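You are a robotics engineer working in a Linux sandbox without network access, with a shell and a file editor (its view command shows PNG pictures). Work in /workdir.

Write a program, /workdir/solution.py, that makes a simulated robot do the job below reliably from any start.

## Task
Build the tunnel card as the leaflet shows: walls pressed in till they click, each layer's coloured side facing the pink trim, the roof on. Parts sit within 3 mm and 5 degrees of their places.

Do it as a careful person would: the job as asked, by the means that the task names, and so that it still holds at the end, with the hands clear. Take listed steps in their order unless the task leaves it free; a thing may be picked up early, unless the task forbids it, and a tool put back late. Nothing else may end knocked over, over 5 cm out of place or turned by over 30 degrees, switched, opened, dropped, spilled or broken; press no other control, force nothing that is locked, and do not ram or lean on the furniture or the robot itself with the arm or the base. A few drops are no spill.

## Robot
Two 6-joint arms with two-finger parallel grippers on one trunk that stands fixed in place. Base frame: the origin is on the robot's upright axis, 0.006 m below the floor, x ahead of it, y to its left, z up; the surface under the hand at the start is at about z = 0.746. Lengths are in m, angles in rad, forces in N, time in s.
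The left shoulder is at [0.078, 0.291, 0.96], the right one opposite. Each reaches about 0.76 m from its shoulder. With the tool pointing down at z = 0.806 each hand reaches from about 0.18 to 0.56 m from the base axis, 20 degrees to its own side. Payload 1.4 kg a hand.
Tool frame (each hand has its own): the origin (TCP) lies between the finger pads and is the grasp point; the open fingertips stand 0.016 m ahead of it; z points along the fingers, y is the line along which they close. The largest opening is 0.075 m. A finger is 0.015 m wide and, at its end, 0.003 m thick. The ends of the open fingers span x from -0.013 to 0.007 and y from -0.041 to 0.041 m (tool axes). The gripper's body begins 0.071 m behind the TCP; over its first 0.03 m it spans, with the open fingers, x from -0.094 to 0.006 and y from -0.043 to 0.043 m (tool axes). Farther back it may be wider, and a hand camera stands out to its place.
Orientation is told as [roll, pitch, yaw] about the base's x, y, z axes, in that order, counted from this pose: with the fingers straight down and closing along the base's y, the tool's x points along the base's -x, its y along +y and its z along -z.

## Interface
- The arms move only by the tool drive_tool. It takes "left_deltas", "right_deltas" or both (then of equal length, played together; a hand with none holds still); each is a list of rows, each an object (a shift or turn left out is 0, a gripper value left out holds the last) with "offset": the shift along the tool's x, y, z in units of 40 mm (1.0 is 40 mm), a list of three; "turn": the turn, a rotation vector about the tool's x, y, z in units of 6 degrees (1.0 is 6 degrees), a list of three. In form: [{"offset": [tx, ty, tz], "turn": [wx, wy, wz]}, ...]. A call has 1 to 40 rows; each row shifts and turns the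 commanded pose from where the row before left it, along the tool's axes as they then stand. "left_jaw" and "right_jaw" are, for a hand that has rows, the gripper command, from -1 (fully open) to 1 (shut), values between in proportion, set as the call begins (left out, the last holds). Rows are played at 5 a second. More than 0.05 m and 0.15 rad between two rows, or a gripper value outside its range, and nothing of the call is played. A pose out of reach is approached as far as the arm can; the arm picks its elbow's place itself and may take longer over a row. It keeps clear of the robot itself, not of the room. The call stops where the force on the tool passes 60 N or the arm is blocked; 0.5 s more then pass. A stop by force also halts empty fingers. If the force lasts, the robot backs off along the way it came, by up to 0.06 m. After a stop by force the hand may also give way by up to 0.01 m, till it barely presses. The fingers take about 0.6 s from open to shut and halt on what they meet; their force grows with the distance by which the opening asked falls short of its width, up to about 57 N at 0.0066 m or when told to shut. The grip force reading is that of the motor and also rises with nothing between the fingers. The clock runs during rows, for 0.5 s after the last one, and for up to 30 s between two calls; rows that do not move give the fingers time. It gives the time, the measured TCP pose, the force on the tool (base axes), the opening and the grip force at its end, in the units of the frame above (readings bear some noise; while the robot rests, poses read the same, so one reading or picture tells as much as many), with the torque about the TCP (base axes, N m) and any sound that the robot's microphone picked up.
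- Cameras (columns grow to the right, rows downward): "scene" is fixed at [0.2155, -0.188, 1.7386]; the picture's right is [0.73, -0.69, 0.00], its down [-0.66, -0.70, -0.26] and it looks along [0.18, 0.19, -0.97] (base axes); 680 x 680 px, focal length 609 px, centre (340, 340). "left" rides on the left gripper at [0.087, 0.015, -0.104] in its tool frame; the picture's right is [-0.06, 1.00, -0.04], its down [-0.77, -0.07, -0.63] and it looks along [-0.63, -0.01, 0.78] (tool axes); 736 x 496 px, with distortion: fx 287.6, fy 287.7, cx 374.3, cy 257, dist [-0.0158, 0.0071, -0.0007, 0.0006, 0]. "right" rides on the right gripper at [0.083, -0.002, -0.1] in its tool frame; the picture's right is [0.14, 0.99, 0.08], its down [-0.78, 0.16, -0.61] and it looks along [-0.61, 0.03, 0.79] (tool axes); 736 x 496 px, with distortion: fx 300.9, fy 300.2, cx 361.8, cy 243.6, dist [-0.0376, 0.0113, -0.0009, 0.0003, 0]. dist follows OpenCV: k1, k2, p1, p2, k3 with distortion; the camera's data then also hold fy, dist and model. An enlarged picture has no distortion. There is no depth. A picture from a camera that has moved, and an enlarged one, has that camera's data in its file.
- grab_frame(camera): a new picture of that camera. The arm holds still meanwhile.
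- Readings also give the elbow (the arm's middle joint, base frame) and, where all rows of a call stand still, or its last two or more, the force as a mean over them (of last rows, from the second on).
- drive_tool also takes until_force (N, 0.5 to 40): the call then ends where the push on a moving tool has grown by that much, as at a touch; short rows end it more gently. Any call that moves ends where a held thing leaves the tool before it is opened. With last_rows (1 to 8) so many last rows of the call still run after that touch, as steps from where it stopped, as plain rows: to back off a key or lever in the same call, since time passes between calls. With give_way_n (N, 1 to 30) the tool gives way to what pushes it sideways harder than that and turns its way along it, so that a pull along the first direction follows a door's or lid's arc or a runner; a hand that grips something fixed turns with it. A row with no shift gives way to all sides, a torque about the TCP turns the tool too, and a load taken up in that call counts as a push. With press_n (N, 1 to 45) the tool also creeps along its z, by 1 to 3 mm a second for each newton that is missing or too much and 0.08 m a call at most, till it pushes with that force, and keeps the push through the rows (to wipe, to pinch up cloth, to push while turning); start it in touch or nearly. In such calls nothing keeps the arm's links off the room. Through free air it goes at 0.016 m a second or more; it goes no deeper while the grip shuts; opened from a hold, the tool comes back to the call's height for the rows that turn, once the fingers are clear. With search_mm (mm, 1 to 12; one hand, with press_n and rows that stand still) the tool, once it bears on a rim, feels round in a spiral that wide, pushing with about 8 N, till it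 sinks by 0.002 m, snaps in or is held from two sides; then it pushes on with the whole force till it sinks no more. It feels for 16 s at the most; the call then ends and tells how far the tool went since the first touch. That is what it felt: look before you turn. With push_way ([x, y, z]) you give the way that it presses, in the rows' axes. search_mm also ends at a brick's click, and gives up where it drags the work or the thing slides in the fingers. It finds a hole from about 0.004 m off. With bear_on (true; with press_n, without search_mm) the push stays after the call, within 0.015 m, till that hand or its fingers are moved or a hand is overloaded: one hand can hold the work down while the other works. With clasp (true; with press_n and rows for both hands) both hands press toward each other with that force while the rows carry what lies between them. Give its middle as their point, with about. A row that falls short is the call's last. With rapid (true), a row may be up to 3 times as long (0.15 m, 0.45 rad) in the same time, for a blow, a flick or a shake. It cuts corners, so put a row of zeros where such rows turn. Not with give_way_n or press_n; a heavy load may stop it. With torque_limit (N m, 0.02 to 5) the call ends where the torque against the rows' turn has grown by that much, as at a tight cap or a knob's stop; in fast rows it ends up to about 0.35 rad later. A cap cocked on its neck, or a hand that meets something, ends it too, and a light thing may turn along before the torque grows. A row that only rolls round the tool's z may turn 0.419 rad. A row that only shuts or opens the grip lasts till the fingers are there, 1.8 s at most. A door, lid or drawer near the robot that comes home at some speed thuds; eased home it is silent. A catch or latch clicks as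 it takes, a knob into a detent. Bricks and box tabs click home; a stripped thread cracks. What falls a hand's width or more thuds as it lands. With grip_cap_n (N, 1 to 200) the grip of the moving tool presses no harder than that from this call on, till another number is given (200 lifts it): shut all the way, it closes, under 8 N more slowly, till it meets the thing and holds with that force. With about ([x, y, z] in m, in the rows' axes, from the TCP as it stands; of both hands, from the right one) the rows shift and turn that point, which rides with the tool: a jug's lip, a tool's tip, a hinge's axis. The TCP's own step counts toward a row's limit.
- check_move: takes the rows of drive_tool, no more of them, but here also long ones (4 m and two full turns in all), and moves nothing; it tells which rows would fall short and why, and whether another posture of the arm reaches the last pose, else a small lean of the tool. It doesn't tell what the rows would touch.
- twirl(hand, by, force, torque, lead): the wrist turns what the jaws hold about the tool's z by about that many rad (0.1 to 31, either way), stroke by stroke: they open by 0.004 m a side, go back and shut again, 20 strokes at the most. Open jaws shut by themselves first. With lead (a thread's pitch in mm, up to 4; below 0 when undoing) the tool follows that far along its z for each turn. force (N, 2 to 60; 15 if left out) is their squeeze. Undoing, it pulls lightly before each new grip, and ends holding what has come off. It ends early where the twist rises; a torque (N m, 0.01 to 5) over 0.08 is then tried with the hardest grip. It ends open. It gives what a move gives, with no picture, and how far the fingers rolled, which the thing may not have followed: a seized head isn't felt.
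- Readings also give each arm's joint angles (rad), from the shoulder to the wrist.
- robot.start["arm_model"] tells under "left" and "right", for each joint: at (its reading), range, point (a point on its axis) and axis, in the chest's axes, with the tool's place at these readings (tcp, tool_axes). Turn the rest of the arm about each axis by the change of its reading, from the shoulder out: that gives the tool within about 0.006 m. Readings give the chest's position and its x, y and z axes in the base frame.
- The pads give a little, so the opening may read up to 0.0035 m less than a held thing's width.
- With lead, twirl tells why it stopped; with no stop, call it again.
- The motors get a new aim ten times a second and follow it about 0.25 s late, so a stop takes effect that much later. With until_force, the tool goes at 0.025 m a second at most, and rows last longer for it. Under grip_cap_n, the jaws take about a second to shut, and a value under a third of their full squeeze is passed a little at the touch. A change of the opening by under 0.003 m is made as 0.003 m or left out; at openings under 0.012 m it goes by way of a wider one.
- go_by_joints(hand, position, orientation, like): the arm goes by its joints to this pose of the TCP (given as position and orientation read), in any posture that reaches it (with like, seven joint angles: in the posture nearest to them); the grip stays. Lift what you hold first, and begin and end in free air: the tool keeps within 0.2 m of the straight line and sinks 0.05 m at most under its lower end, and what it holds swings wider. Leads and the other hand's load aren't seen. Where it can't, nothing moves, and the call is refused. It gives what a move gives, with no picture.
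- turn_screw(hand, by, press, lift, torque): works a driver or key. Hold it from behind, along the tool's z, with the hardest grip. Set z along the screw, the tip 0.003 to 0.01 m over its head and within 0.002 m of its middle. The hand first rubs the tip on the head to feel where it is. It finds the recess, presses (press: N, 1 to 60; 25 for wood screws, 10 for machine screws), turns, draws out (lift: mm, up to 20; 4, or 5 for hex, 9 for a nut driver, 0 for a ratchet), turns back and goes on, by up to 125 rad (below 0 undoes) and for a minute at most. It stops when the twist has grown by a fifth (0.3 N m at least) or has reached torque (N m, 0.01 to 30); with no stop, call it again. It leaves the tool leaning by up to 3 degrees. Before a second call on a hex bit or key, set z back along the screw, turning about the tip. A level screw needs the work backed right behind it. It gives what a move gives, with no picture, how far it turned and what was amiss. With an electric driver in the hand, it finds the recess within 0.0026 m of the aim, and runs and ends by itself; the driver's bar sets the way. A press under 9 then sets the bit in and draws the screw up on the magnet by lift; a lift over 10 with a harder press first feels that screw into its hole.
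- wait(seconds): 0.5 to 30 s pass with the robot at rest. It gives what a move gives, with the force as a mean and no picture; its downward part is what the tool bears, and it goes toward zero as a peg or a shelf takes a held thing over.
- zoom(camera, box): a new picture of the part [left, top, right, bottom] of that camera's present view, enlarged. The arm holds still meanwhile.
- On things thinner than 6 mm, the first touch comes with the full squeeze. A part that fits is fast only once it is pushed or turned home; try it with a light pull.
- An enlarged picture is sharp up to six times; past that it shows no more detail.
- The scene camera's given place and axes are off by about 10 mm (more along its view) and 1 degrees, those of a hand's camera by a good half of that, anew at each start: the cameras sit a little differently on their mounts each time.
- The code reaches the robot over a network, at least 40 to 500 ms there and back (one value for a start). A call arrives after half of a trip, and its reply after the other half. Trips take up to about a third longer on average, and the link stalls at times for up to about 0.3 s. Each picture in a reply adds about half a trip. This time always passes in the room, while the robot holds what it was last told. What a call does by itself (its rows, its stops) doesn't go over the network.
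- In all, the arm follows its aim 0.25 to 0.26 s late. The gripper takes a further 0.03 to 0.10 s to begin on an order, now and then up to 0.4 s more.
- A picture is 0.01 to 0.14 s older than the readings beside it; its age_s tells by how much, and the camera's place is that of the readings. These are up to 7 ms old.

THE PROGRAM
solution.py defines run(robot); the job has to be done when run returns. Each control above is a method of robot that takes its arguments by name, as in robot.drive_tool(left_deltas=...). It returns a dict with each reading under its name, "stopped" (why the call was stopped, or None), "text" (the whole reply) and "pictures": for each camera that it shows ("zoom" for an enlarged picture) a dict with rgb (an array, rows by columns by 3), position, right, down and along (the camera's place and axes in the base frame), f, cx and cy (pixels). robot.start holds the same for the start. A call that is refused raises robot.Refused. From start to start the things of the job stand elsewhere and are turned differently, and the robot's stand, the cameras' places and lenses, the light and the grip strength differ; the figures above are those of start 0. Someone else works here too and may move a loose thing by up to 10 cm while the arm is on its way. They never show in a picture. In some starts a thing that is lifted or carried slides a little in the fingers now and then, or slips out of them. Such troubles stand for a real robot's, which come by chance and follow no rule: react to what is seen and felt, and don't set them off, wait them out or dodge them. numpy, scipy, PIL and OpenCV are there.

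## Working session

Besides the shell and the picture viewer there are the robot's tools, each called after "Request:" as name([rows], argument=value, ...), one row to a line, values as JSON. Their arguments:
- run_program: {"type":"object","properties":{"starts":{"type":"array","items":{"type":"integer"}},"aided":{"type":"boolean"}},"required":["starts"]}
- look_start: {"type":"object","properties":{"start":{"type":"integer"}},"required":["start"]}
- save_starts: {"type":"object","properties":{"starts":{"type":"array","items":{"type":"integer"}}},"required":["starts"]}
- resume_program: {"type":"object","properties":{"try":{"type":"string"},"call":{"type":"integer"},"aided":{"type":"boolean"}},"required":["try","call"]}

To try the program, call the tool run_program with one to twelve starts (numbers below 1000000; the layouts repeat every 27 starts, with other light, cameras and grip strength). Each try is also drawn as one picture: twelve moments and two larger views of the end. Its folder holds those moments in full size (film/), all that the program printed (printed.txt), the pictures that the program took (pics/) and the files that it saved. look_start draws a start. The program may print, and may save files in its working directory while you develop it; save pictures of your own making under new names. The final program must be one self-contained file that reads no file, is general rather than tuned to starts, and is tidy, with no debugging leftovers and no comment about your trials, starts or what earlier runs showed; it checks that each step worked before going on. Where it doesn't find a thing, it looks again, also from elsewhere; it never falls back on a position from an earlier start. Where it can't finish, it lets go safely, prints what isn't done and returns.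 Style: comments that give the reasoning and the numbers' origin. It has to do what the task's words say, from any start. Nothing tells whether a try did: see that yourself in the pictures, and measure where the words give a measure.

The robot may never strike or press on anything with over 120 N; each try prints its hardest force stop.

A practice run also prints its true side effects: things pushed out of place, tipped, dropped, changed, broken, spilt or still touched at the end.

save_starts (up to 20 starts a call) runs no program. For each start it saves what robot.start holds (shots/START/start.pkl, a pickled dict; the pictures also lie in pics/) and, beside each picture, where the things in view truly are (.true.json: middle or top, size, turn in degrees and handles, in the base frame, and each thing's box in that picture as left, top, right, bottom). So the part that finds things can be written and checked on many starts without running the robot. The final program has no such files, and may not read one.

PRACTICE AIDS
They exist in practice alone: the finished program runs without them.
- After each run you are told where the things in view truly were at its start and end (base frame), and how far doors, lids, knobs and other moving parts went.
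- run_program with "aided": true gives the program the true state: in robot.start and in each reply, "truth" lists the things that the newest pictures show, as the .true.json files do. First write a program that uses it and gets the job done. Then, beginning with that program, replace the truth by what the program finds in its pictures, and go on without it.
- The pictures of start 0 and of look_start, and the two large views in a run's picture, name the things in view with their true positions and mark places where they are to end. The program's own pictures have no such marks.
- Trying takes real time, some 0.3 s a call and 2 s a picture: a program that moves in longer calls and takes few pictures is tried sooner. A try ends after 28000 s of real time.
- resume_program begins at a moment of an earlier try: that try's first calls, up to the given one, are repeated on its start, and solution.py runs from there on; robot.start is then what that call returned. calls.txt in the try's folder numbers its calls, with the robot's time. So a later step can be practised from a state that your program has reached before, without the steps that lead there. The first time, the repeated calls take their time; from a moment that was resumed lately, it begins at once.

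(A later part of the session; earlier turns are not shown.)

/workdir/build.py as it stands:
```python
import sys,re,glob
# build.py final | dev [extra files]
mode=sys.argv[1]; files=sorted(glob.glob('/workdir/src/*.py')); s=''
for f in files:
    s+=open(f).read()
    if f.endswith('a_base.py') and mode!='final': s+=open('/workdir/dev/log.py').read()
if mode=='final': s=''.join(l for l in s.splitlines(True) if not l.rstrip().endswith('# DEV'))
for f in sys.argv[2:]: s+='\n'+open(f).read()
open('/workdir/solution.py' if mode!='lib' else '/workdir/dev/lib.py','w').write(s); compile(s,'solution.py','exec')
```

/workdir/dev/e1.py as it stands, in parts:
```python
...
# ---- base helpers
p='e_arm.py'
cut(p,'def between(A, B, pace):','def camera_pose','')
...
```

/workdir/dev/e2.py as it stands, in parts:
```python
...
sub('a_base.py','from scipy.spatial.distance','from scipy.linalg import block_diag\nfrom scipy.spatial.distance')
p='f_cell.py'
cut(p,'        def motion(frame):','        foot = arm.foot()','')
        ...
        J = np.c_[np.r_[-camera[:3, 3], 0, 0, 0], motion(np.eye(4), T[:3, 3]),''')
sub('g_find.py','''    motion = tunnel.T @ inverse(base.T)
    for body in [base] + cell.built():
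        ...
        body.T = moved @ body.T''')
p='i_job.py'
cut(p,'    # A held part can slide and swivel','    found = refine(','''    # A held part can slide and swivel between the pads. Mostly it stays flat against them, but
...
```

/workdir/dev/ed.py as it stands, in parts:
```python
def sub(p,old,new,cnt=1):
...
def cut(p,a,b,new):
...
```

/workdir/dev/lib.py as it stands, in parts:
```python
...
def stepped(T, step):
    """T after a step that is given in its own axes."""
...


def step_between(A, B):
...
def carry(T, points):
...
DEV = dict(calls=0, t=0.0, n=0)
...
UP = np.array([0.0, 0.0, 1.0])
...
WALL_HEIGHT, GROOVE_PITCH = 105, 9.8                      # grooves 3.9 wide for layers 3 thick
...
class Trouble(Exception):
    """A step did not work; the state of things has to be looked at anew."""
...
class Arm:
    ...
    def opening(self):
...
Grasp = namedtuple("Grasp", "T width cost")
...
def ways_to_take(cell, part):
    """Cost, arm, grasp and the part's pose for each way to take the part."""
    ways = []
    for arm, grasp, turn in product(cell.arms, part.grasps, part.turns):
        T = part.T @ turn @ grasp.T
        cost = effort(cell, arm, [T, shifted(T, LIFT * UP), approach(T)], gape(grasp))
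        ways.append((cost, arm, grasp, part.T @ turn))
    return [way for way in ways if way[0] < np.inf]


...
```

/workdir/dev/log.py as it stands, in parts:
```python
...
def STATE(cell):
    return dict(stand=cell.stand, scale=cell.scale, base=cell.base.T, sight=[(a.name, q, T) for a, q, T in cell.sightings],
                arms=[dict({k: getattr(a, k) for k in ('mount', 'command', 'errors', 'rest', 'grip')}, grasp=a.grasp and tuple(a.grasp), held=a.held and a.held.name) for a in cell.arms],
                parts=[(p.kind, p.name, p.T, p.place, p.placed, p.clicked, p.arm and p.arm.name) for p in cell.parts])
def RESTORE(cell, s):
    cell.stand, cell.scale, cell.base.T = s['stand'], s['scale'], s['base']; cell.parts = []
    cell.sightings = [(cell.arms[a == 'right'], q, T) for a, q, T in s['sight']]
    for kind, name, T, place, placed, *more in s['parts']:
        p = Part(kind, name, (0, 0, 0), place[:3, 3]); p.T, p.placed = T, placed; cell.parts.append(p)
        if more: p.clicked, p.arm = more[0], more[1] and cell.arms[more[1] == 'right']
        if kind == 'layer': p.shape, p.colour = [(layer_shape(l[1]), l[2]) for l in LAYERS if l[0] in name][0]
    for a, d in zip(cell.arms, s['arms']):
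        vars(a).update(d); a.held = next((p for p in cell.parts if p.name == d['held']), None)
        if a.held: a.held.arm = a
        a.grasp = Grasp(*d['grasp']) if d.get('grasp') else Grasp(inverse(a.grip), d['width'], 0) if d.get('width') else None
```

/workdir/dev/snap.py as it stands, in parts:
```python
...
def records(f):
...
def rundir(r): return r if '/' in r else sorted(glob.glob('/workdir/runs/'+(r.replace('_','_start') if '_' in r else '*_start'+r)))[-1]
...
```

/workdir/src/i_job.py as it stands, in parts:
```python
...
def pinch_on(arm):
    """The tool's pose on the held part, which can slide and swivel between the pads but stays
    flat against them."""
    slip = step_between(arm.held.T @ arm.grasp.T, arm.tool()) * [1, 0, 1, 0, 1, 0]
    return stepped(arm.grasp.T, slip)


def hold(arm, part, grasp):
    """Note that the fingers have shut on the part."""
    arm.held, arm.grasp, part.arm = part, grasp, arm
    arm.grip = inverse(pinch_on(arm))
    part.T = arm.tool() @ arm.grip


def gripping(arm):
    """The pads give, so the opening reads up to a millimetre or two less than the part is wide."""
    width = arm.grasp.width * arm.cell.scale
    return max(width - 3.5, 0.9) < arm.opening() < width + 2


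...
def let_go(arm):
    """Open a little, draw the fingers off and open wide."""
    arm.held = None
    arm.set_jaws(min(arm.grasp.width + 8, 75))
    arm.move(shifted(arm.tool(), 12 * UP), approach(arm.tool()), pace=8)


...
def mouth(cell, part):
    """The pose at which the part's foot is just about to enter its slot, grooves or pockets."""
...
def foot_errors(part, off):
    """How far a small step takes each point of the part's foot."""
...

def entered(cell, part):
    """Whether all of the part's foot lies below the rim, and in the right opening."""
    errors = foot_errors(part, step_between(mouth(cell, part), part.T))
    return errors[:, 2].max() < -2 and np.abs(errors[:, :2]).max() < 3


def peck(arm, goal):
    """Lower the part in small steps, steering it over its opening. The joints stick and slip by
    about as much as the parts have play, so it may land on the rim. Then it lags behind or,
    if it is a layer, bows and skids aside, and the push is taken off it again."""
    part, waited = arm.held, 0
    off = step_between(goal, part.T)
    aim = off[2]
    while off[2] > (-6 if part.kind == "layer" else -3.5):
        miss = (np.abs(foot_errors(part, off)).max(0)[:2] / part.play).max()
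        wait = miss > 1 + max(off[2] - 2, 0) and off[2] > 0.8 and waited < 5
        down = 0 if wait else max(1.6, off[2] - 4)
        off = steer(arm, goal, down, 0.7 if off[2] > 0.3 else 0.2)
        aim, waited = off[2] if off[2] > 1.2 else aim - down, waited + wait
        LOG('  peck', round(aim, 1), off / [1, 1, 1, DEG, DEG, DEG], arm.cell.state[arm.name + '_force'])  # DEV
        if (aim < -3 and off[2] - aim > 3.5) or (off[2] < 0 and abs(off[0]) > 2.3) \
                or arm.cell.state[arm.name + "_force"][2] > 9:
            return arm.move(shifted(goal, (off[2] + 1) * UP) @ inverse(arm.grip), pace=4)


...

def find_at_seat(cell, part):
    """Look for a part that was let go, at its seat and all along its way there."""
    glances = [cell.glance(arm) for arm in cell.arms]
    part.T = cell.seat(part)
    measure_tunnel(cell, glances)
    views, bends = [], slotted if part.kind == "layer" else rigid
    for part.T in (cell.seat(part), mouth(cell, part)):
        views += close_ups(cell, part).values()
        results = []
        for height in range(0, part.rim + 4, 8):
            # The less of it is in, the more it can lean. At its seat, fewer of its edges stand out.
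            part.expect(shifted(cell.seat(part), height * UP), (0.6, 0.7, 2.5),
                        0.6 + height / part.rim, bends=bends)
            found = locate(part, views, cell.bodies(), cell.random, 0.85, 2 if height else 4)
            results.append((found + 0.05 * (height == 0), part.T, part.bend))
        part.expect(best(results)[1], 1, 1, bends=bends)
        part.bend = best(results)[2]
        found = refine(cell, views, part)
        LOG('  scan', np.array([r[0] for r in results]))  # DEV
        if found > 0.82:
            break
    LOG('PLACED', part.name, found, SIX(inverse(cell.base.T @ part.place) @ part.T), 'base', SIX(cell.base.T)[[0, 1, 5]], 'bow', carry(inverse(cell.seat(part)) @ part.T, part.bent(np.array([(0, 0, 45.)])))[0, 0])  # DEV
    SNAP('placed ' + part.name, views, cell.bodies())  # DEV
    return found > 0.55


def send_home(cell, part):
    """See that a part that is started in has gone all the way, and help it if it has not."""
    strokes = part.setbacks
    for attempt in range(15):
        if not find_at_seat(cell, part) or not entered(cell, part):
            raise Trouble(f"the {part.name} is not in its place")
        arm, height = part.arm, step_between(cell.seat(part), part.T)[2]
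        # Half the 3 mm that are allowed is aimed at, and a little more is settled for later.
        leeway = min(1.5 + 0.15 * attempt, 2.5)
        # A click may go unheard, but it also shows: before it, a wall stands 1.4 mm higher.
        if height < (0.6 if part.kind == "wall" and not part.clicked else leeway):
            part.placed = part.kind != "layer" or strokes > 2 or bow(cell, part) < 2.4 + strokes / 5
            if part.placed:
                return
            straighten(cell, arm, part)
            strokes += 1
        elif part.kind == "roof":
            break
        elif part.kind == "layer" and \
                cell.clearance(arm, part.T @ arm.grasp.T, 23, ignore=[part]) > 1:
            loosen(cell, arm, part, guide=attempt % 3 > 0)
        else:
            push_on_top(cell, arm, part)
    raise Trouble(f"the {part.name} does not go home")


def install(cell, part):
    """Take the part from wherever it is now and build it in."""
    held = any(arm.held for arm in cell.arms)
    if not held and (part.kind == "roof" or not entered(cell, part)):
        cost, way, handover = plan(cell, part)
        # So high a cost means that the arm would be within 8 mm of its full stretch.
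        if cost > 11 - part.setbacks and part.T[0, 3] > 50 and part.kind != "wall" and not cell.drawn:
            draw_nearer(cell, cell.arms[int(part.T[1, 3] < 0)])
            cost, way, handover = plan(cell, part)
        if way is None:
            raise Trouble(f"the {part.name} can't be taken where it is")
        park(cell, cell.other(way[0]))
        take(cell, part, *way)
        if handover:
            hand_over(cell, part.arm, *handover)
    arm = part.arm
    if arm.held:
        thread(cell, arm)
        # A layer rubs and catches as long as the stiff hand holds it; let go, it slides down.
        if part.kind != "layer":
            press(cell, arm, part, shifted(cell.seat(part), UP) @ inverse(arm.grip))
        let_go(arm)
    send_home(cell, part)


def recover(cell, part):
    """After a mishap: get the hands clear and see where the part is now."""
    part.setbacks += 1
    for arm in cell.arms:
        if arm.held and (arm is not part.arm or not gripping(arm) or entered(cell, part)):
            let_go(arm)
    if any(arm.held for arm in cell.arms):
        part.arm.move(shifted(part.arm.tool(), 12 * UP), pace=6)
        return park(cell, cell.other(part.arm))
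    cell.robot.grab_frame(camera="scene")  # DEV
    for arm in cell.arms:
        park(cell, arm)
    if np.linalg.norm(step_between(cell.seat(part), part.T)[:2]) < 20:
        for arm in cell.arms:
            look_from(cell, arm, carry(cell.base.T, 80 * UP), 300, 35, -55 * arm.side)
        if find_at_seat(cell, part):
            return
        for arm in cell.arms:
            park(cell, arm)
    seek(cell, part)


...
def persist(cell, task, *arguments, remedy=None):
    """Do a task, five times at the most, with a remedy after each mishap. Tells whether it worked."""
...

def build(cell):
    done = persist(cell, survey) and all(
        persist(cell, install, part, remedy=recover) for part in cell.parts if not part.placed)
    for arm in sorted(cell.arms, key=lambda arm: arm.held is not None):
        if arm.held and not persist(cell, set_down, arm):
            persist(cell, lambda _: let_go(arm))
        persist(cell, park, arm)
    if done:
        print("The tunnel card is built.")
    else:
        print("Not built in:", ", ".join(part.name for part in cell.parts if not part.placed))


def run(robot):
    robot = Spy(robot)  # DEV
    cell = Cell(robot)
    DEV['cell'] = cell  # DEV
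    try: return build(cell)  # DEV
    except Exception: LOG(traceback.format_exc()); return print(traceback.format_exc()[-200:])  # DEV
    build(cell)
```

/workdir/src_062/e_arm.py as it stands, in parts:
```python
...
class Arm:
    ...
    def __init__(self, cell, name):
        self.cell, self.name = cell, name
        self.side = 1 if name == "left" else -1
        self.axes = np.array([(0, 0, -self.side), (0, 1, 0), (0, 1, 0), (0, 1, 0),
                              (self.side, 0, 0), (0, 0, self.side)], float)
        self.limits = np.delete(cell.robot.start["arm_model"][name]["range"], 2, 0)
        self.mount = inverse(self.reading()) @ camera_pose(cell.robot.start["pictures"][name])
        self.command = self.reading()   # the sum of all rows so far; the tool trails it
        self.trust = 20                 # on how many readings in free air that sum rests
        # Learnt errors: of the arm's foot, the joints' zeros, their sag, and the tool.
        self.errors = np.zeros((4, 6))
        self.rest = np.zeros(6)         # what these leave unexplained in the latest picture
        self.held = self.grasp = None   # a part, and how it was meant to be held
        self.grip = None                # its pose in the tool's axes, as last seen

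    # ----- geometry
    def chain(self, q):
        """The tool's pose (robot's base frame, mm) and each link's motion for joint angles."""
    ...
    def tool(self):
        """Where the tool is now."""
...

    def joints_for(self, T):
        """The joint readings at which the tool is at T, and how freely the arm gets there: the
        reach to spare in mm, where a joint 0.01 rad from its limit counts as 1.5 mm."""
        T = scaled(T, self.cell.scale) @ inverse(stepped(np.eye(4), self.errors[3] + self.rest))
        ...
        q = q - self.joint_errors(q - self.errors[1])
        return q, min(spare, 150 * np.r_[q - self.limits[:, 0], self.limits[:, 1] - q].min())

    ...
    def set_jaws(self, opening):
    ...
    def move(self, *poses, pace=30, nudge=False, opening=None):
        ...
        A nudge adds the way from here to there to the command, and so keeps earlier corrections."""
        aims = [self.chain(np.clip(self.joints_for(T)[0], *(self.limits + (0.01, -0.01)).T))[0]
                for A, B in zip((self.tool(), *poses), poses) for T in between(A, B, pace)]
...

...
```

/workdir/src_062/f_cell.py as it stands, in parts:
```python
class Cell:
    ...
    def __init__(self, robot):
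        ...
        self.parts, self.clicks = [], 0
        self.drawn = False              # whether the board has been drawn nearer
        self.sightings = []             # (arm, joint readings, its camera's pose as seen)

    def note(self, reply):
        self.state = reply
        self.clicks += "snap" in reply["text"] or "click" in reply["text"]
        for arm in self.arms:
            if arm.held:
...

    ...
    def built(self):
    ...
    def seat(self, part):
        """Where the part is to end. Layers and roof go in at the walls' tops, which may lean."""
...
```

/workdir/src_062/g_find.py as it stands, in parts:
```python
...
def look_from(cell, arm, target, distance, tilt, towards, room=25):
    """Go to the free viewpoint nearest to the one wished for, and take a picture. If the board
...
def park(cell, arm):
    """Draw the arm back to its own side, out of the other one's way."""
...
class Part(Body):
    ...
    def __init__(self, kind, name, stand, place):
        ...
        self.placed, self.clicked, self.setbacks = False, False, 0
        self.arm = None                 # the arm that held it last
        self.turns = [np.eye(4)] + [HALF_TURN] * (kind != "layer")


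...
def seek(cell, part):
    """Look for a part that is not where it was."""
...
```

```bash
cd /workdir; grep -o "heard: [a-z ,]*" runs/0{30,39,47,55,62}*/log.txt | grep -v snap | sort | uniq -c; cd dev; python3 - <<'EOF'
from snap import *
from lib import *
run=rundir('062_108'); ST=dict(records(run+'/states.pkl'))
for n,name,k,o in records(run+'/calls.pkl'):
    if 246<=n<=254 and name=='drive_tool':
        h='left' if 'left_deltas' in k else 'right'
        p=np.array(o[h+'_position'])*1000; print(n,h,len(k[h+'_deltas']),p.round(1),(ST[n]['arms'][h=='right']['command'][:3,3]-p).round(1),o[h+'_force'],o[h+'_wrist_torque'],o[h+'_opening'],[(x['centre'],x['tilt']) for x in o['truth'] if 'base' in x['name'] or 'wall' in x['name'] or 'teal' in x['name']])
EOF
```

```text
      1 runs/039_start43/log.txt:heard: thud, thud, thud
      1 runs/047_start78/log.txt:heard: pop
      1 runs/062_start108/log.txt:heard: pop
246 right 2 [477.  -55.2 952.8] [-0.6  1.1  1.9] [7.0, 2.5, 1.0] [-0.06, 0.03, -0.04] 0.0233 [([0.481, -0.036, 0.86], 2), ([0.485, 0.025, 0.809], 0), ([0.476, -0.098, 0.809], 0), ([0.473, -0.036, 0.76], 0)]
247 right 9 [477.5 -34.1 905.7] [ 0.1  0.7 -1.1] [5.6, 1.3, 0.3] [0.0, 0.05, 0.04] 0.0233 [([0.481, -0.036, 0.86], 2), ([0.485, 0.025, 0.809], 0), ([0.476, -0.098, 0.809], 0), ([0.473, -0.036, 0.76], 0)]
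248 right 2 [477.7 -33.8 904.5] [-0.1  0.9 -0.8] [-5.2, -2.5, -0.4] [0.02, 0.01, 0.05] 0.0233 [([0.481, -0.036, 0.86], 2), ([0.485, 0.025, 0.809], 0), ([0.476, -0.098, 0.809], 0), ([0.473, -0.036, 0.76], 0)]
249 right 4 [477.5 -33.3 904.4] [ 0.1  0.4 -0.7] [-0.2, -1.4, -0.4] [0.06, 0.05, 0.05] 0.0023 [([0.481, -0.036, 0.86], 2), ([0.485, 0.025, 0.809], 0), ([0.476, -0.098, 0.809], 0), ([0.473, -0.036, 0.76], 0)]
250 right 4 [477.  -31.4 909.7] [ 0.4  1.2 -0.2] [-5.8, -2.9, -1.7] [0.01, -0.01, 0.0] 0.0023 [([0.481, -0.036, 0.864], 1), ([0.487, 0.024, 0.809], 0), ([0.477, -0.098, 0.809], 0), ([0.474, -0.036, 0.76], 0)]
251 right 2 [478.2 -31.7 910. ] [-0.6  2.1 -0.5] [-3.2, -1.7, -0.4] [-0.02, -0.09, 0.01] 0.0023 [([0.482, -0.036, 0.864], 0), ([0.487, 0.024, 0.809], 0), ([0.477, -0.098, 0.809], 0), ([0.474, -0.036, 0.76], 0)]
252 right 4 [477.7 -31.1 910.2] [-0.1  1.5 -0.7] [0.0, -0.4, 0.1] [-0.03, -0.01, 0.05] 0.0113 [([0.486, -0.036, 0.804], 2), ([0.491, 0.025, 0.81], 3), ([0.477, -0.097, 0.809], 0), ([0.475, -0.036, 0.76], 0)]
253 right 9 [477.5 -51.7 958.2] [-1.   0.7  2.8] [-0.6, 0.6, -2.6] [-0.01, -0.03, -0.06] 0.0113 [([0.486, -0.036, 0.804], 2), ([0.491, 0.025, 0.81], 3), ([0.477, -0.097, 0.809], 0), ([0.475, -0.036, 0.76], 0)]
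```

```bash
cd /workdir/dev; cat > e.py <<'EOF'
from ed import *
sub('e_arm.py','self.limits = np.delete','self.range = np.delete')
sub('e_arm.py','''    def joints_for(self, T):''','''    def limits(self):
        """The least and greatest readings: where a joint's zero is off, so are its stops."""
        low, high = self.range.T
        return np.maximum(low, low - 1.1 * self.errors[1]), np.minimum(high, high - 1.1 * self.errors[1])

    def joints_for(self, T):''')
sub('e_arm.py','''        return q, min(spare, 150 * np.r_[q - self.limits[:, 0], self.limits[:, 1] - q].min())''','''        low, high = self.limits()
        return q, min(spare, 150 * np.r_[q - low, high - q].min())''')
sub('e_arm.py','''        aims = [self.chain(np.clip(self.joints_for(T)[0], *(self.limits + (0.01, -0.01)).T))[0]''','''        low, high = self.limits()
        aims = [self.chain(np.clip(self.joints_for(T)[0], low + 0.01, high - 0.01))[0]''')
sub('e_arm.py','''        self.held = self.grasp = None   # a part, and how it was meant to be held
        self.grip = None                # its pose in the tool's axes, as last seen
''','''        self.held = self.grip = None    # a part, and its pose in the tool's axes as last seen
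''')
sub('g_find.py','''        self.arm = None                 # the arm that held it last
''','''        self.arm = self.grasp = None    # the arm that held it last, and how it meant to
''')
sub('f_cell.py','''        self.drawn = False ''','''        self.popped = False             # whether a wall has been heard to come unclicked
        self.drawn = False ''')
sub('f_cell.py','''        self.clicks += "snap" in reply["text"] or "click" in reply["text"]
''','''        heard = reply["text"].partition("heard")[2]
        self.clicks += "snap" in heard or "click" in heard
        self.popped |= "pop" in heard
''')
p='/workdir/src/i_job.py'; s=open(p).read()
s=s.replace('''    slip = step_between(arm.held.T @ arm.grasp.T, arm.tool()) * [1, 0, 1, 0, 1, 0]
    return stepped(arm.grasp.T, slip)''','''    meant = arm.held.grasp.T
    return stepped(meant, step_between(arm.held.T @ meant, arm.tool()) * [1, 0, 1, 0, 1, 0])''')
s=s.replace('arm.held, arm.grasp, part.arm = part, grasp, arm','arm.held, part.arm, part.grasp = part, arm, grasp')
s=s.replace('width = arm.grasp.width * arm.cell.scale','width = arm.held.grasp.width * arm.cell.scale')
s=s.replace('''    arm.held = None
    arm.set_jaws(min(arm.grasp.width + 8, 75))''','''    part, arm.held = arm.held, None
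    arm.set_jaws(min(part.grasp.width + 8, 75))''')
s=s.replace('arm.grasp','part.grasp')
open(p,'w').write(s)
sub('i_job.py','''    for attempt in range(15):
        if not find_at_seat''','''    for attempt in range(15):
        # A pop does not tell which wall has come unclicked, so both are seen to first.
        if cell.popped:
            for wall in cell.parts[:2]:
                wall.placed = wall.clicked = cell.popped = False
            return face_tunnel(cell)
        if not find_at_seat''')
sub('i_job.py','def find_at_seat','''def face_tunnel(cell):
    for arm in cell.arms:
        park(cell, arm)
    for arm in cell.arms:
        look_from(cell, arm, carry(cell.base.T, 80 * UP), 300, 35, -55 * arm.side)


def find_at_seat''')
cut('i_job.py','''    for arm in cell.arms:
        park(cell, arm)
    if np.linalg.norm(step_between(cell.seat(part)''','    seek(cell, part)','''    if np.linalg.norm(step_between(cell.seat(part), part.T)[:2]) < 20:
        face_tunnel(cell)
        if find_at_seat(cell, part):
            return
    for arm in cell.arms:
        park(cell, arm)
''')
cut('i_job.py','def build(cell)','def run(robot)','''def build(cell):
    going = persist(cell, survey)
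    # There are eight parts, but the walls come up again whenever one of them has popped out.
    for _ in range(20):
        missing = [part for part in cell.parts if not part.placed]
        going = going and missing and persist(cell, install, missing[0], remedy=recover)
    for arm in sorted(cell.arms, key=lambda arm: arm.held is not None):
        if arm.held and not persist(cell, set_down, arm):
            persist(cell, lambda _: let_go(arm))
        persist(cell, park, arm)
    if missing:
        print("Not built in:", ", ".join(part.name for part in missing))
    else:
        print("The tunnel card is built.")


''')
EOF
python3 e.py; python3 - <<'EOF'
s=open('log.py').read()
s=s.replace("grasp=a.grasp and tuple(a.grasp), ","").replace("p.arm and p.arm.name) for p","p.arm and p.arm.name, p.grasp and tuple(p.grasp)) for p")
s=s.replace("        if kind == 'layer': p.shape","        p.grasp = Grasp(*more[2]) if len(more) > 2 and more[2] else p.grasps[6] if kind == 'wall' else None\n        if kind == 'layer': p.shape")
i=s.index("        a.grasp = Grasp")
s=s[:i]+"        for p in cell.parts:\n            if p.arm is a and d.get('grasp') and not p.placed: p.grasp = Grasp(*d['grasp'])\n"
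open('log.py','w').write(s)
EOF
sed -i 's/arm.grasp/arm.held.grasp/' bh.py; grep -n "grasp\|limits" fake.py | cut -c1-160; cat > x1.py <<'EOF'
def trial(cell):
    global survey
    survey = lambda cell: None
    cell.popped = True
    build(cell)
EOF
python3 resume.py 062_108 253 x1.py
```

```text
35:def take(cell,part,arm,grasp,*a): cell.robot.width=grasp.width*cell.scale; return _take(cell,part,arm,grasp,*a)
38:def ho(cell,giver,place,grasp): cell.robot.width=grasp.width*cell.scale; return _ho(cell,giver,place,grasp)
```

Request:
resume_program(try="runs/062_start108", call=253, aided=true)

```text
start 108: the program ran to its end; ended at 1282 s after 693 calls; force stops 0; side effects: none; picture: runs/063_start108/film.png
truly, at the start (base frame, m): orange sky layer middle [0.38, -0.215, 0.797], turned -94.0 degrees; purple hill layer middle [0.57, 0.143, 0.79], turned -94.0 degrees; teal tree layer middle [0.4, 0.155, 0.793], turned -94.0 degrees; pink tulip layer middle [0.461, -0.22, 0.796], turned -94.0 degrees; cream window layer middle [0.483, 0.149, 0.798], turned -94.0 degrees; tunnel card roof middle [0.549, -0.272, 0.767], turned 83.0 degrees; white grooved wall middle [0.511, 0.269, 0.805], turned 86.0 degrees; white grooved wall middle [0.409, -0.339, 0.805], turned 86.0 degrees; tunnel card base middle [0.472, -0.036, 0.76], turned -94.0 degrees; blue project board middle [0.47, -0.035, 0.759], turned -94.0 degrees
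truly, at the end (base frame, m): orange sky layer middle [0.503, -0.038, 0.809], turned -96.0 degrees; purple hill layer middle [0.495, -0.036, 0.802], turned -96.0 degrees; teal tree layer middle [0.488, -0.035, 0.805], turned -96.0 degrees; pink tulip layer middle [0.461, -0.22, 0.796], turned -94.0 degrees; cream window layer middle [0.483, 0.149, 0.798], turned -94.0 degrees; tunnel card roof middle [0.549, -0.272, 0.767], turned 83.0 degrees; white grooved wall middle [0.49, 0.025, 0.81], turned 85.0 degrees; white grooved wall middle [0.477, -0.097, 0.809], turned 84.0 degrees; tunnel card base middle [0.475, -0.036, 0.76], turned -95.0 degrees; blue project board middle [0.47, -0.035, 0.759], turned -94.0 degrees; tunnel card leaflet middle [0.754, -0.031, 0.879], turned -92.0 degrees
Setback: the left wall does not go home.
Setback: the left wall is not in its place.
Setback: the left wall is not in its place.
Setback: the left wall is not in its place.
Setback: the left wall is not in its place.
Not built in: left wall, right wall, teal layer, pink layer, cream layer, roof
```

```bash
cd /workdir; grep -v -E 'locate|glance|scan|travel|peck|  press' runs/063_start108/log.txt | cut -c1-150 | head -30
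```

```text
263 363s PLACED left wall 0.901 [ 0.19 -0.11  1.62 -0.32  3.03  0.24] base [ 3.59  0.12 -1.3 ] bow 2.568
267 371s   TEXT ["left hand out of reach, approached as far as the arm can: row 1 (row 1: the arm can't take that pose from this posture; short by 0.0
274 380s PRESSED left wall 15 12.119 0
276 382s   wide left 0.263 [ 1.58 -0.72  8.88  0.1  -0.28  0.02] 0.978
279 382s PLACED left wall 0.88 [ 0.28 -0.05  1.74 -0.24  2.94  0.37] base [ 3.28  0.3  -1.3 ] bow 2.584
289 397s PRESSED left wall 12 12.597 0
294 400s PLACED left wall 0.89 [ 0.2  -0.23  1.77 -0.28  2.93  0.34] base [ 3.17  0.37 -1.33] bow 2.496
305 414s PRESSED left wall 15 15.083 0
310 417s PLACED left wall 0.869 [ 0.3   0.07  1.68 -0.23  2.9   0.42] base [ 3.19  0.31 -1.32] bow 2.573
322 433s PRESSED left wall 18 17.631 0
327 436s PLACED left wall 0.892 [ 0.24 -0.18  1.87 -0.3   2.92  0.36] base [ 3.23  0.29 -1.31] bow 2.532
337 449s PRESSED left wall 12 12.946 0
342 452s PLACED left wall 0.882 [ 0.26 -0.16  1.91 -0.33  2.93  0.33] base [ 3.28  0.29 -1.27] bow 2.562
353 466s PRESSED left wall 15 13.864 0
358 469s PLACED left wall 0.887 [ 0.29 -0.19  1.93 -0.35  2.93  0.29] base [ 3.33  0.33 -1.25] bow 2.591
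370 485s PRESSED left wall 18 18.013 0
375 488s PLACED left wall 0.897 [ 0.25 -0.21  1.94 -0.34  2.94  0.34] base [ 3.28  0.28 -1.28] bow 2.555
385 501s PRESSED left wall 12 13.933 0
390 504s PLACED left wall 0.883 [ 0.27 -0.15  1.98 -0.24  2.87  0.4 ] base [ 3.16  0.21 -1.29] bow 2.522
402 520s PRESSED left wall 18 17.617 0
407 523s PLACED left wall 0.896 [ 0.23 -0.18  1.92 -0.25  2.87  0.45] base [ 3.14  0.19 -1.33] bow 2.484
419 540s PRESSED left wall 18 12.005 0
424 543s PLACED left wall 0.894 [ 0.28 -0.03  1.79 -0.26  2.9   0.45] base [ 3.19  0.24 -1.3 ] bow 2.551
435 557s PRESSED left wall 15 12.165 0
440 560s   by parts [0.38 0.38 0.6  0.6  0.6  0.6  0.6  0.6 ]
440 560s PLACED left wall 0.898 [ 0.3   0.01  1.92 -0.18  2.91  0.47] base [ 3.17  0.13 -1.29] bow 2.585
450 580s PRESSED left wall 12 14.068 0
455 583s PLACED left wall 0.898 [ 0.29  0.06  1.77 -0.17  2.88  0.48] base [ 3.15  0.22 -1.33] bow 2.553
465 596s PRESSED left wall 12 13.56 0
467 599s   wide left 0.296 [-2.68 -1.6   4.4   0.08 -0.1  -0.16] 0.979
```

```bash
cd /workdir/dev; python3 st.py 063_108 264 290 left | cut -c1-120; python3 snap.py 063_108 0 1 -s 0.9 -c 2 -v 0 1 -raw
```

```text
264 10 [496.   9. 935.] lag [ 1.  1. -1.] F [-8.  6. -2.] op0.0
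265 2 [496.  11. 929.] lag [ 2.  1. -2.] F [0. 0. 2.] op0.0
266 2 [496.  11. 924.] lag [2. 0. 0.] F [-4.  2.  1.] op0.0
267 2 [496.  11. 925.] lag [0. 0. 0.] F [-3.  3.  0.] op0.0
268 2 [496.  11. 926.] lag [ 1. -0.  0.] F [-4.  3.  1.] op0.0
269 3 [490.  16. 914.] lag [ 1. -1.  4.] F [ 5. -3.  1.] op0.0
270 3 [490.  17. 911.] lag [ 1. -1.  4.] F [ 6. -4. -0.] op0.0
271 3 [494.  13. 912.] lag [-4.  3. -0.] F [-0. -1.  1.] op0.0
272 3 [493.  14. 909.] lag [-4.  2. -1.] F [ 1. -0.  0.] op0.0
273 3 [491.  16. 905.] lag [-2.  2.  0.] F [-2.  1. -0.] op0.0
274 8 [491.  15. 919.] lag [ 1. -2.  2.] F [-0. -1. -2.] op0.0
275 9 [495.  11. 971.] lag [ 2. -3.  4.] F [ 0.  0. -3.] op0.0
280 3 [501.  15. 938.] lag [0. 0. 0.] F [ 2. -2.  4.] op0.0
281 2 [499.  17. 928.] lag [ 2. -1.  4.] F [ 1. -0.  0.] op0.0
282 2 [500.  15. 930.] lag [ 3. -1.  4.] F [-1. -0. -3.] op0.0
283 2 [500.  15. 930.] lag [ 3. -1.  4.] F [-0.  0. -4.] op0.0
284 2 [501.  16. 931.] lag [ 2. -1.  4.] F [-1.  1. -4.] op0.0
285 3 [496.  19. 924.] lag [-2.  0. -2.] F [-3.  2.  2.] op0.0
286 3 [495.  22. 916.] lag [-1. -1.  4.] F [-1.  1. -1.] op0.0
287 3 [495.  22. 914.] lag [-1.  0.  2.] F [-2.  2.  0.] op0.0
288 3 [493.  22. 910.] lag [-1.  0.  3.] F [ 4. -1. -1.] op0.0
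289 8 [497.  17. 922.] lag [-2.  1.  3.] F [ 1. -1. -2.] op0.0
290 10 [497.  15. 977.] lag [ 3. -2.  2.] F [ 0. -0. -1.] op0.0
```

View /workdir/m.png

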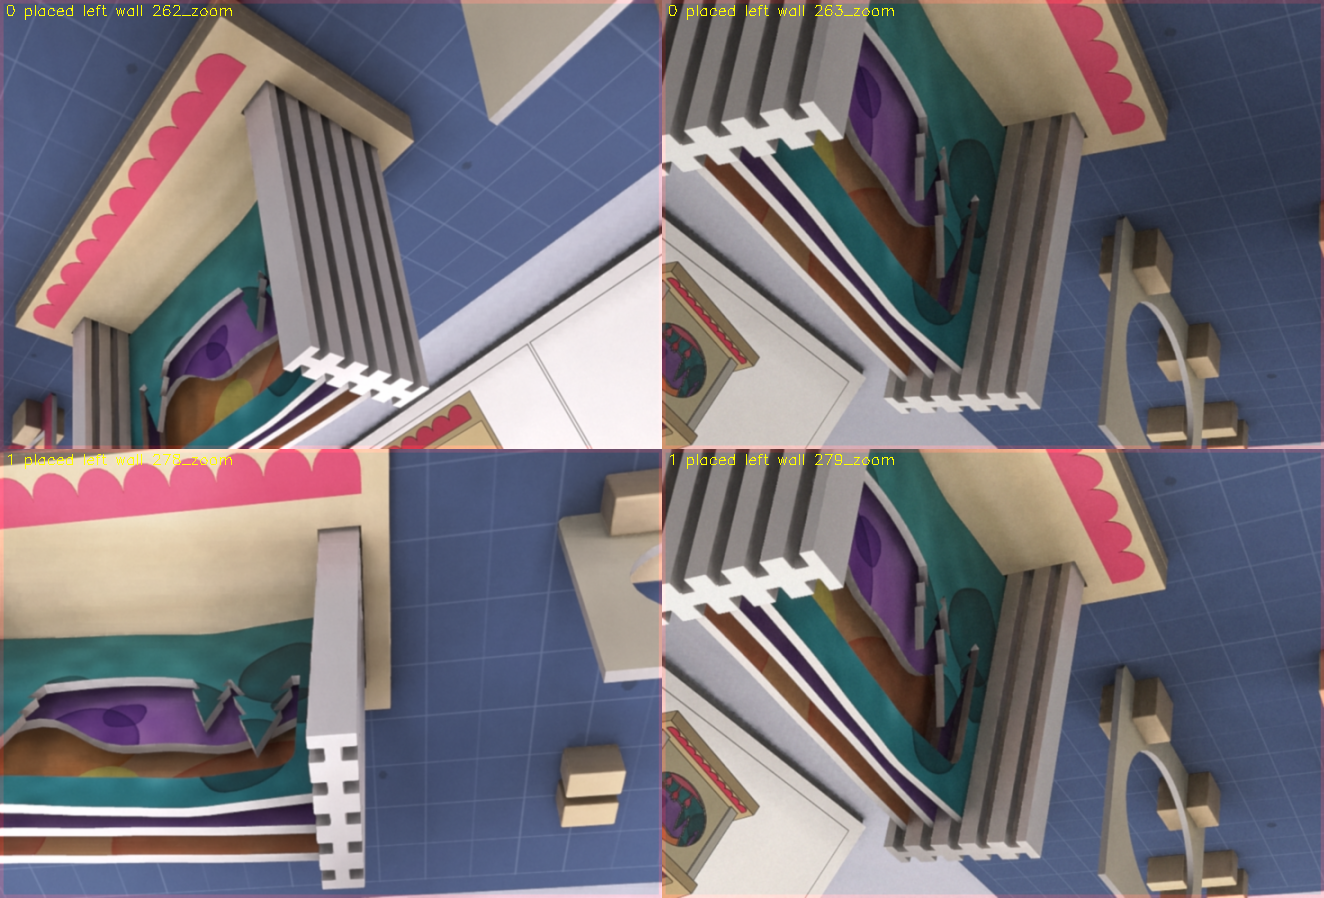

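```bash
cd /workdir/dev; cat > e.py <<'EOF'
from ed import *
cut('i_job.py','        # A pop does not tell','            raise Trouble(f"the {part.name} is not in its place")','''        seen = find_at_seat(cell, part)
        # A pop does not tell which wall has come unclicked, so both are seen to first.
        if cell.popped:
            for wall in cell.parts[:2]:
                wall.placed = wall.clicked = cell.popped = False
            return face_tunnel(cell)
        if not (seen and entered(cell, part, GROOVE_PITCH / 2)):
''')
cut('i_job.py','def entered','def peck','''def entered(cell, part, within=3):
    """Whether all of the part's foot lies below the rim, and in the right opening."""
    errors = foot_errors(part, step_between(mouth(cell, part), part.T))
    return errors[:, 2].max() < -2 and np.abs(errors[:, :2]).max() < within


''')
sub('i_job.py','or not entered(cell, part)):\n        cost','or not entered(cell, part, GROOVE_PITCH / 2)):\n        cost')
EOF
python3 e.py; cat > x1.py <<'EOF'
def trial(cell):
    cell.popped = True
    for i in range(4):
        install(cell, [p for p in cell.parts if not p.placed][0])
_push = push_on_top
def push_on_top(*a):
    DEV['p'] = DEV.get('p', 0) + 1; assert DEV['p'] < 5
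    _push(*a)
EOF
python3 resume.py 062_108 253 x1.py
```

```text
(no output)
```

Request:
resume_program(try="runs/062_start108", call=253, aided=true)

```text
start 108: the program ran to its end; ended at 445 s after 44 calls; force stops 0; side effects: none; picture: runs/064_start108/film.png
truly, at the start (base frame, m): orange sky layer middle [0.38, -0.215, 0.797], turned -94.0 degrees; purple hill layer middle [0.57, 0.143, 0.79], turned -94.0 degrees; teal tree layer middle [0.4, 0.155, 0.793], turned -94.0 degrees; pink tulip layer middle [0.461, -0.22, 0.796], turned -94.0 degrees; cream window layer middle [0.483, 0.149, 0.798], turned -94.0 degrees; tunnel card roof middle [0.549, -0.272, 0.767], turned 83.0 degrees; white grooved wall middle [0.511, 0.269, 0.805], turned 86.0 degrees; white grooved wall middle [0.409, -0.339, 0.805], turned 86.0 degrees; tunnel card base middle [0.472, -0.036, 0.76], turned -94.0 degrees; blue project board middle [0.47, -0.035, 0.759], turned -94.0 degrees
truly, at the end (base frame, m): orange sky layer middle [0.503, -0.038, 0.809], turned -96.0 degrees; purple hill layer middle [0.497, -0.036, 0.802], turned -94.0 degrees; teal tree layer middle [0.491, -0.035, 0.804], turned -94.0 degrees; pink tulip layer middle [0.461, -0.22, 0.796], turned -94.0 degrees; cream window layer middle [0.483, 0.149, 0.798], turned -94.0 degrees; tunnel card roof middle [0.549, -0.272, 0.767], turned 83.0 degrees; white grooved wall middle [0.49, 0.025, 0.809], turned 84.0 degrees; white grooved wall middle [0.477, -0.097, 0.809], turned 84.0 degrees; tunnel card base middle [0.476, -0.035, 0.76], turned -96.0 degrees; blue project board middle [0.47, -0.035, 0.759], turned -94.0 degrees; tunnel card leaflet middle [0.754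, -0.031, 0.879], turned -92.0 degrees
^^^^^^^^^^^^^^^^^^^^^^^^^^^^^^^^^^^^^^^^^^^^
  File "solution.py", line 1792, in install
    send_home(cell, part)
    ~~~~~~~~~^^^^^^^^^^^^
  File "solution.py", line 1749, in send_home
    raise Trouble(f"the {part.name} is not in its place")
<run_path>.Trouble: the teal layer is not in its place
```

```bash
cd /workdir; r=$(ls -d runs/* | tail -1); echo $r; grep -v -E 'locate|glance|scan|travel|peck' $r/log.txt | cut -c1-150 | head -50
```

```text
runs/064_start108
257 0s   by parts [0.37 0.37 0.37 0.38 0.38 0.38 0.38 0.38]
259 0s   by parts [0.52 0.52 0.52 0.52 0.52 0.52 0.52 0.52]
259 0s PLACED teal layer 0.806 [ 1.65  0.03  0.43 -0.66  0.4  -1.24] base [ 3.58  0.21 -1.29] bow 4.269
269 393s   by parts [0.38 0.5  0.5  0.5  0.5  0.5  0.5  0.5 ]
269 393s PLACED left wall 0.929 [ 0.23 -0.09  1.77 -0.33  2.96  0.27] base [ 3.33  0.13 -1.29] bow 2.557
273 411s   press 3 3.242 [-8.7, 4.4, 4.5]
274 412s   press 6 3.416 [-7.0, 3.2, 8.1]
275 414s   press 9 3.636 [2.6, -3.5, 14.6]
276 415s   press 12 3.111 [-4.6, 1.6, 15.0]
277 416s   press 15 3.255 [-6.8, 3.1, 17.3]
278 417s   press 18 3.329 [-1.3, 1.1, 22.3]
279 418s   press 21 3.474 [-2.9, 1.6, 23.1]
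280 420s   press 24 4.277 [-0.9, 0.8, 26.8]
281 421s   TEXT ['heard: snap'] None
281 421s   press 27 4.509 [-4.9, 3.4, 25.7]
282 423s PRESSED left wall 27 4.509 1
284 425s   wide left 0.26 [-0.28  0.11  7.35  0.05 -0.51  0.05] 0.978
287 425s   by parts [0.43 0.43 0.43 0.43 0.43 0.45 0.5  0.5 ]
287 425s PLACED left wall 0.944 [ 0.01 -0.04  0.11 -0.1  -0.01  0.15] base [ 3.75  0.7  -1.64] bow 0.001
291 425s PLACED right wall 0.908 [-0.01  0.02  0.2   0.02 -0.05 -0.25] base [ 3.98  0.7  -1.64] bow -0.055
297 425s PLACED teal layer 0.298 [-0.35 -0.41  0.06 -0.14 -0.14 -1.64] base [ 4.15  0.72 -1.62] bow -0.029
297 425s Traceback (most recent call last):
  File "solution.py", line 1880, in run
    try: trial(cell)
         ~~~~~^^^^^^
  File "solution.py", line 1869, in trial
    install(cell, [p for p in cell.parts if not p.placed][0])
    ~~~~~~~^^^^^^^^^^^^^^^^^^^^^^^^^^^^^^^^^^^^^^^^^^^^^^^^^^
  File "solution.py", line 1792, in install
    send_home(cell, part)
    ~~~~~~~~~^^^^^^^^^^^^
  File "solution.py", line 1749, in send_home
    raise Trouble(f"the {part.name} is not in its place")
<run_path>.Trouble: the teal layer is not in its place
```

```bash
cd /workdir/dev; python3 snap.py 064_108; python3 snap.py 064_108 4 -s 0.9 -c 2 -v 0 1 -raw; python3 st.py 064_108 270 284 left teal purple | cut -c1-150
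```

```text
[(0, 'placed teal layer', 259), (1, 'placed left wall', 269), (2, 'placed left wall', 287), (3, 'placed right wall', 291), (4, 'placed teal layer', 297)]
270 10 [491.  12. 896.] lag [ 1.  1. -0.] F [-10.   7.  -3.] op0.0 (array([494., -37., 802.]), 2) (array([486., -36., 804.]), 2)
271 2 [491.  14. 889.] lag [ 2.  1. -1.] F [ 2. -1.  2.] op0.0 (array([494., -37., 802.]), 2) (array([486., -36., 804.]), 2)
272 2 [491.  13. 886.] lag [2. 1. 0.] F [10. -6.  3.] op0.0 (array([494., -37., 802.]), 1) (array([486., -36., 804.]), 2)
273 3 [490.  13. 884.] lag [ 1.  1. -5.] F [-9.  4.  4.] op0.0 (array([494., -37., 802.]), 1) (array([486., -36., 804.]), 2)
274 3 [489.  13. 883.] lag [ 1.  2. -7.] F [-7.  3.  8.] op0.0 (array([494., -37., 802.]), 1) (array([486., -36., 804.]), 2)
275 3 [489.  14. 882.] lag [  0.   2. -10.] F [ 3. -4. 15.] op0.0 (array([494., -37., 802.]), 1) (array([486., -36., 804.]), 2)
276 3 [490.  14. 881.] lag [ -2.   3. -12.] F [-5.  2. 15.] op0.0 (array([494., -37., 802.]), 1) (array([486., -36., 805.]), 2)
277 3 [489.  14. 880.] lag [ -2.   4. -15.] F [-7.  3. 17.] op0.0 (array([494., -37., 802.]), 1) (array([486., -36., 805.]), 2)
278 3 [489.  14. 880.] lag [ -3.   4. -17.] F [-1.  1. 22.] op0.0 (array([496., -36., 802.]), 2) (array([490., -35., 805.]), 3)
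279 3 [488.  15. 878.] lag [ -3.   5. -19.] F [-3.  2. 23.] op0.0 (array([496., -36., 802.]), 1) (array([490., -35., 805.]), 3)
280 3 [487.  16. 877.] lag [ -3.   5. -20.] F [-1.  1. 27.] op0.0 (array([496., -36., 802.]), 1) (array([490., -35., 805.]), 2)
281 3 [486.  16. 874.] lag [ -3.   6. -21.] F [-5.  3. 26.] op0.0 (array([496., -36., 802.]), 1) (array([491., -35., 805.]), 2)
282 8 [489.  13. 884.] lag [ 3. -0. -2.] F [-8.  5. -1.] op0.0 (array([497., -36., 802.]), 0) (array([491., -35., 804.]), 0)
283 9 [495.   7. 944.] lag [ 1.  1. -1.] F [-3.  2.  1.] op0.0 (array([497., -36., 802.]), 0) (array([491., -35., 804.]), 0)
```

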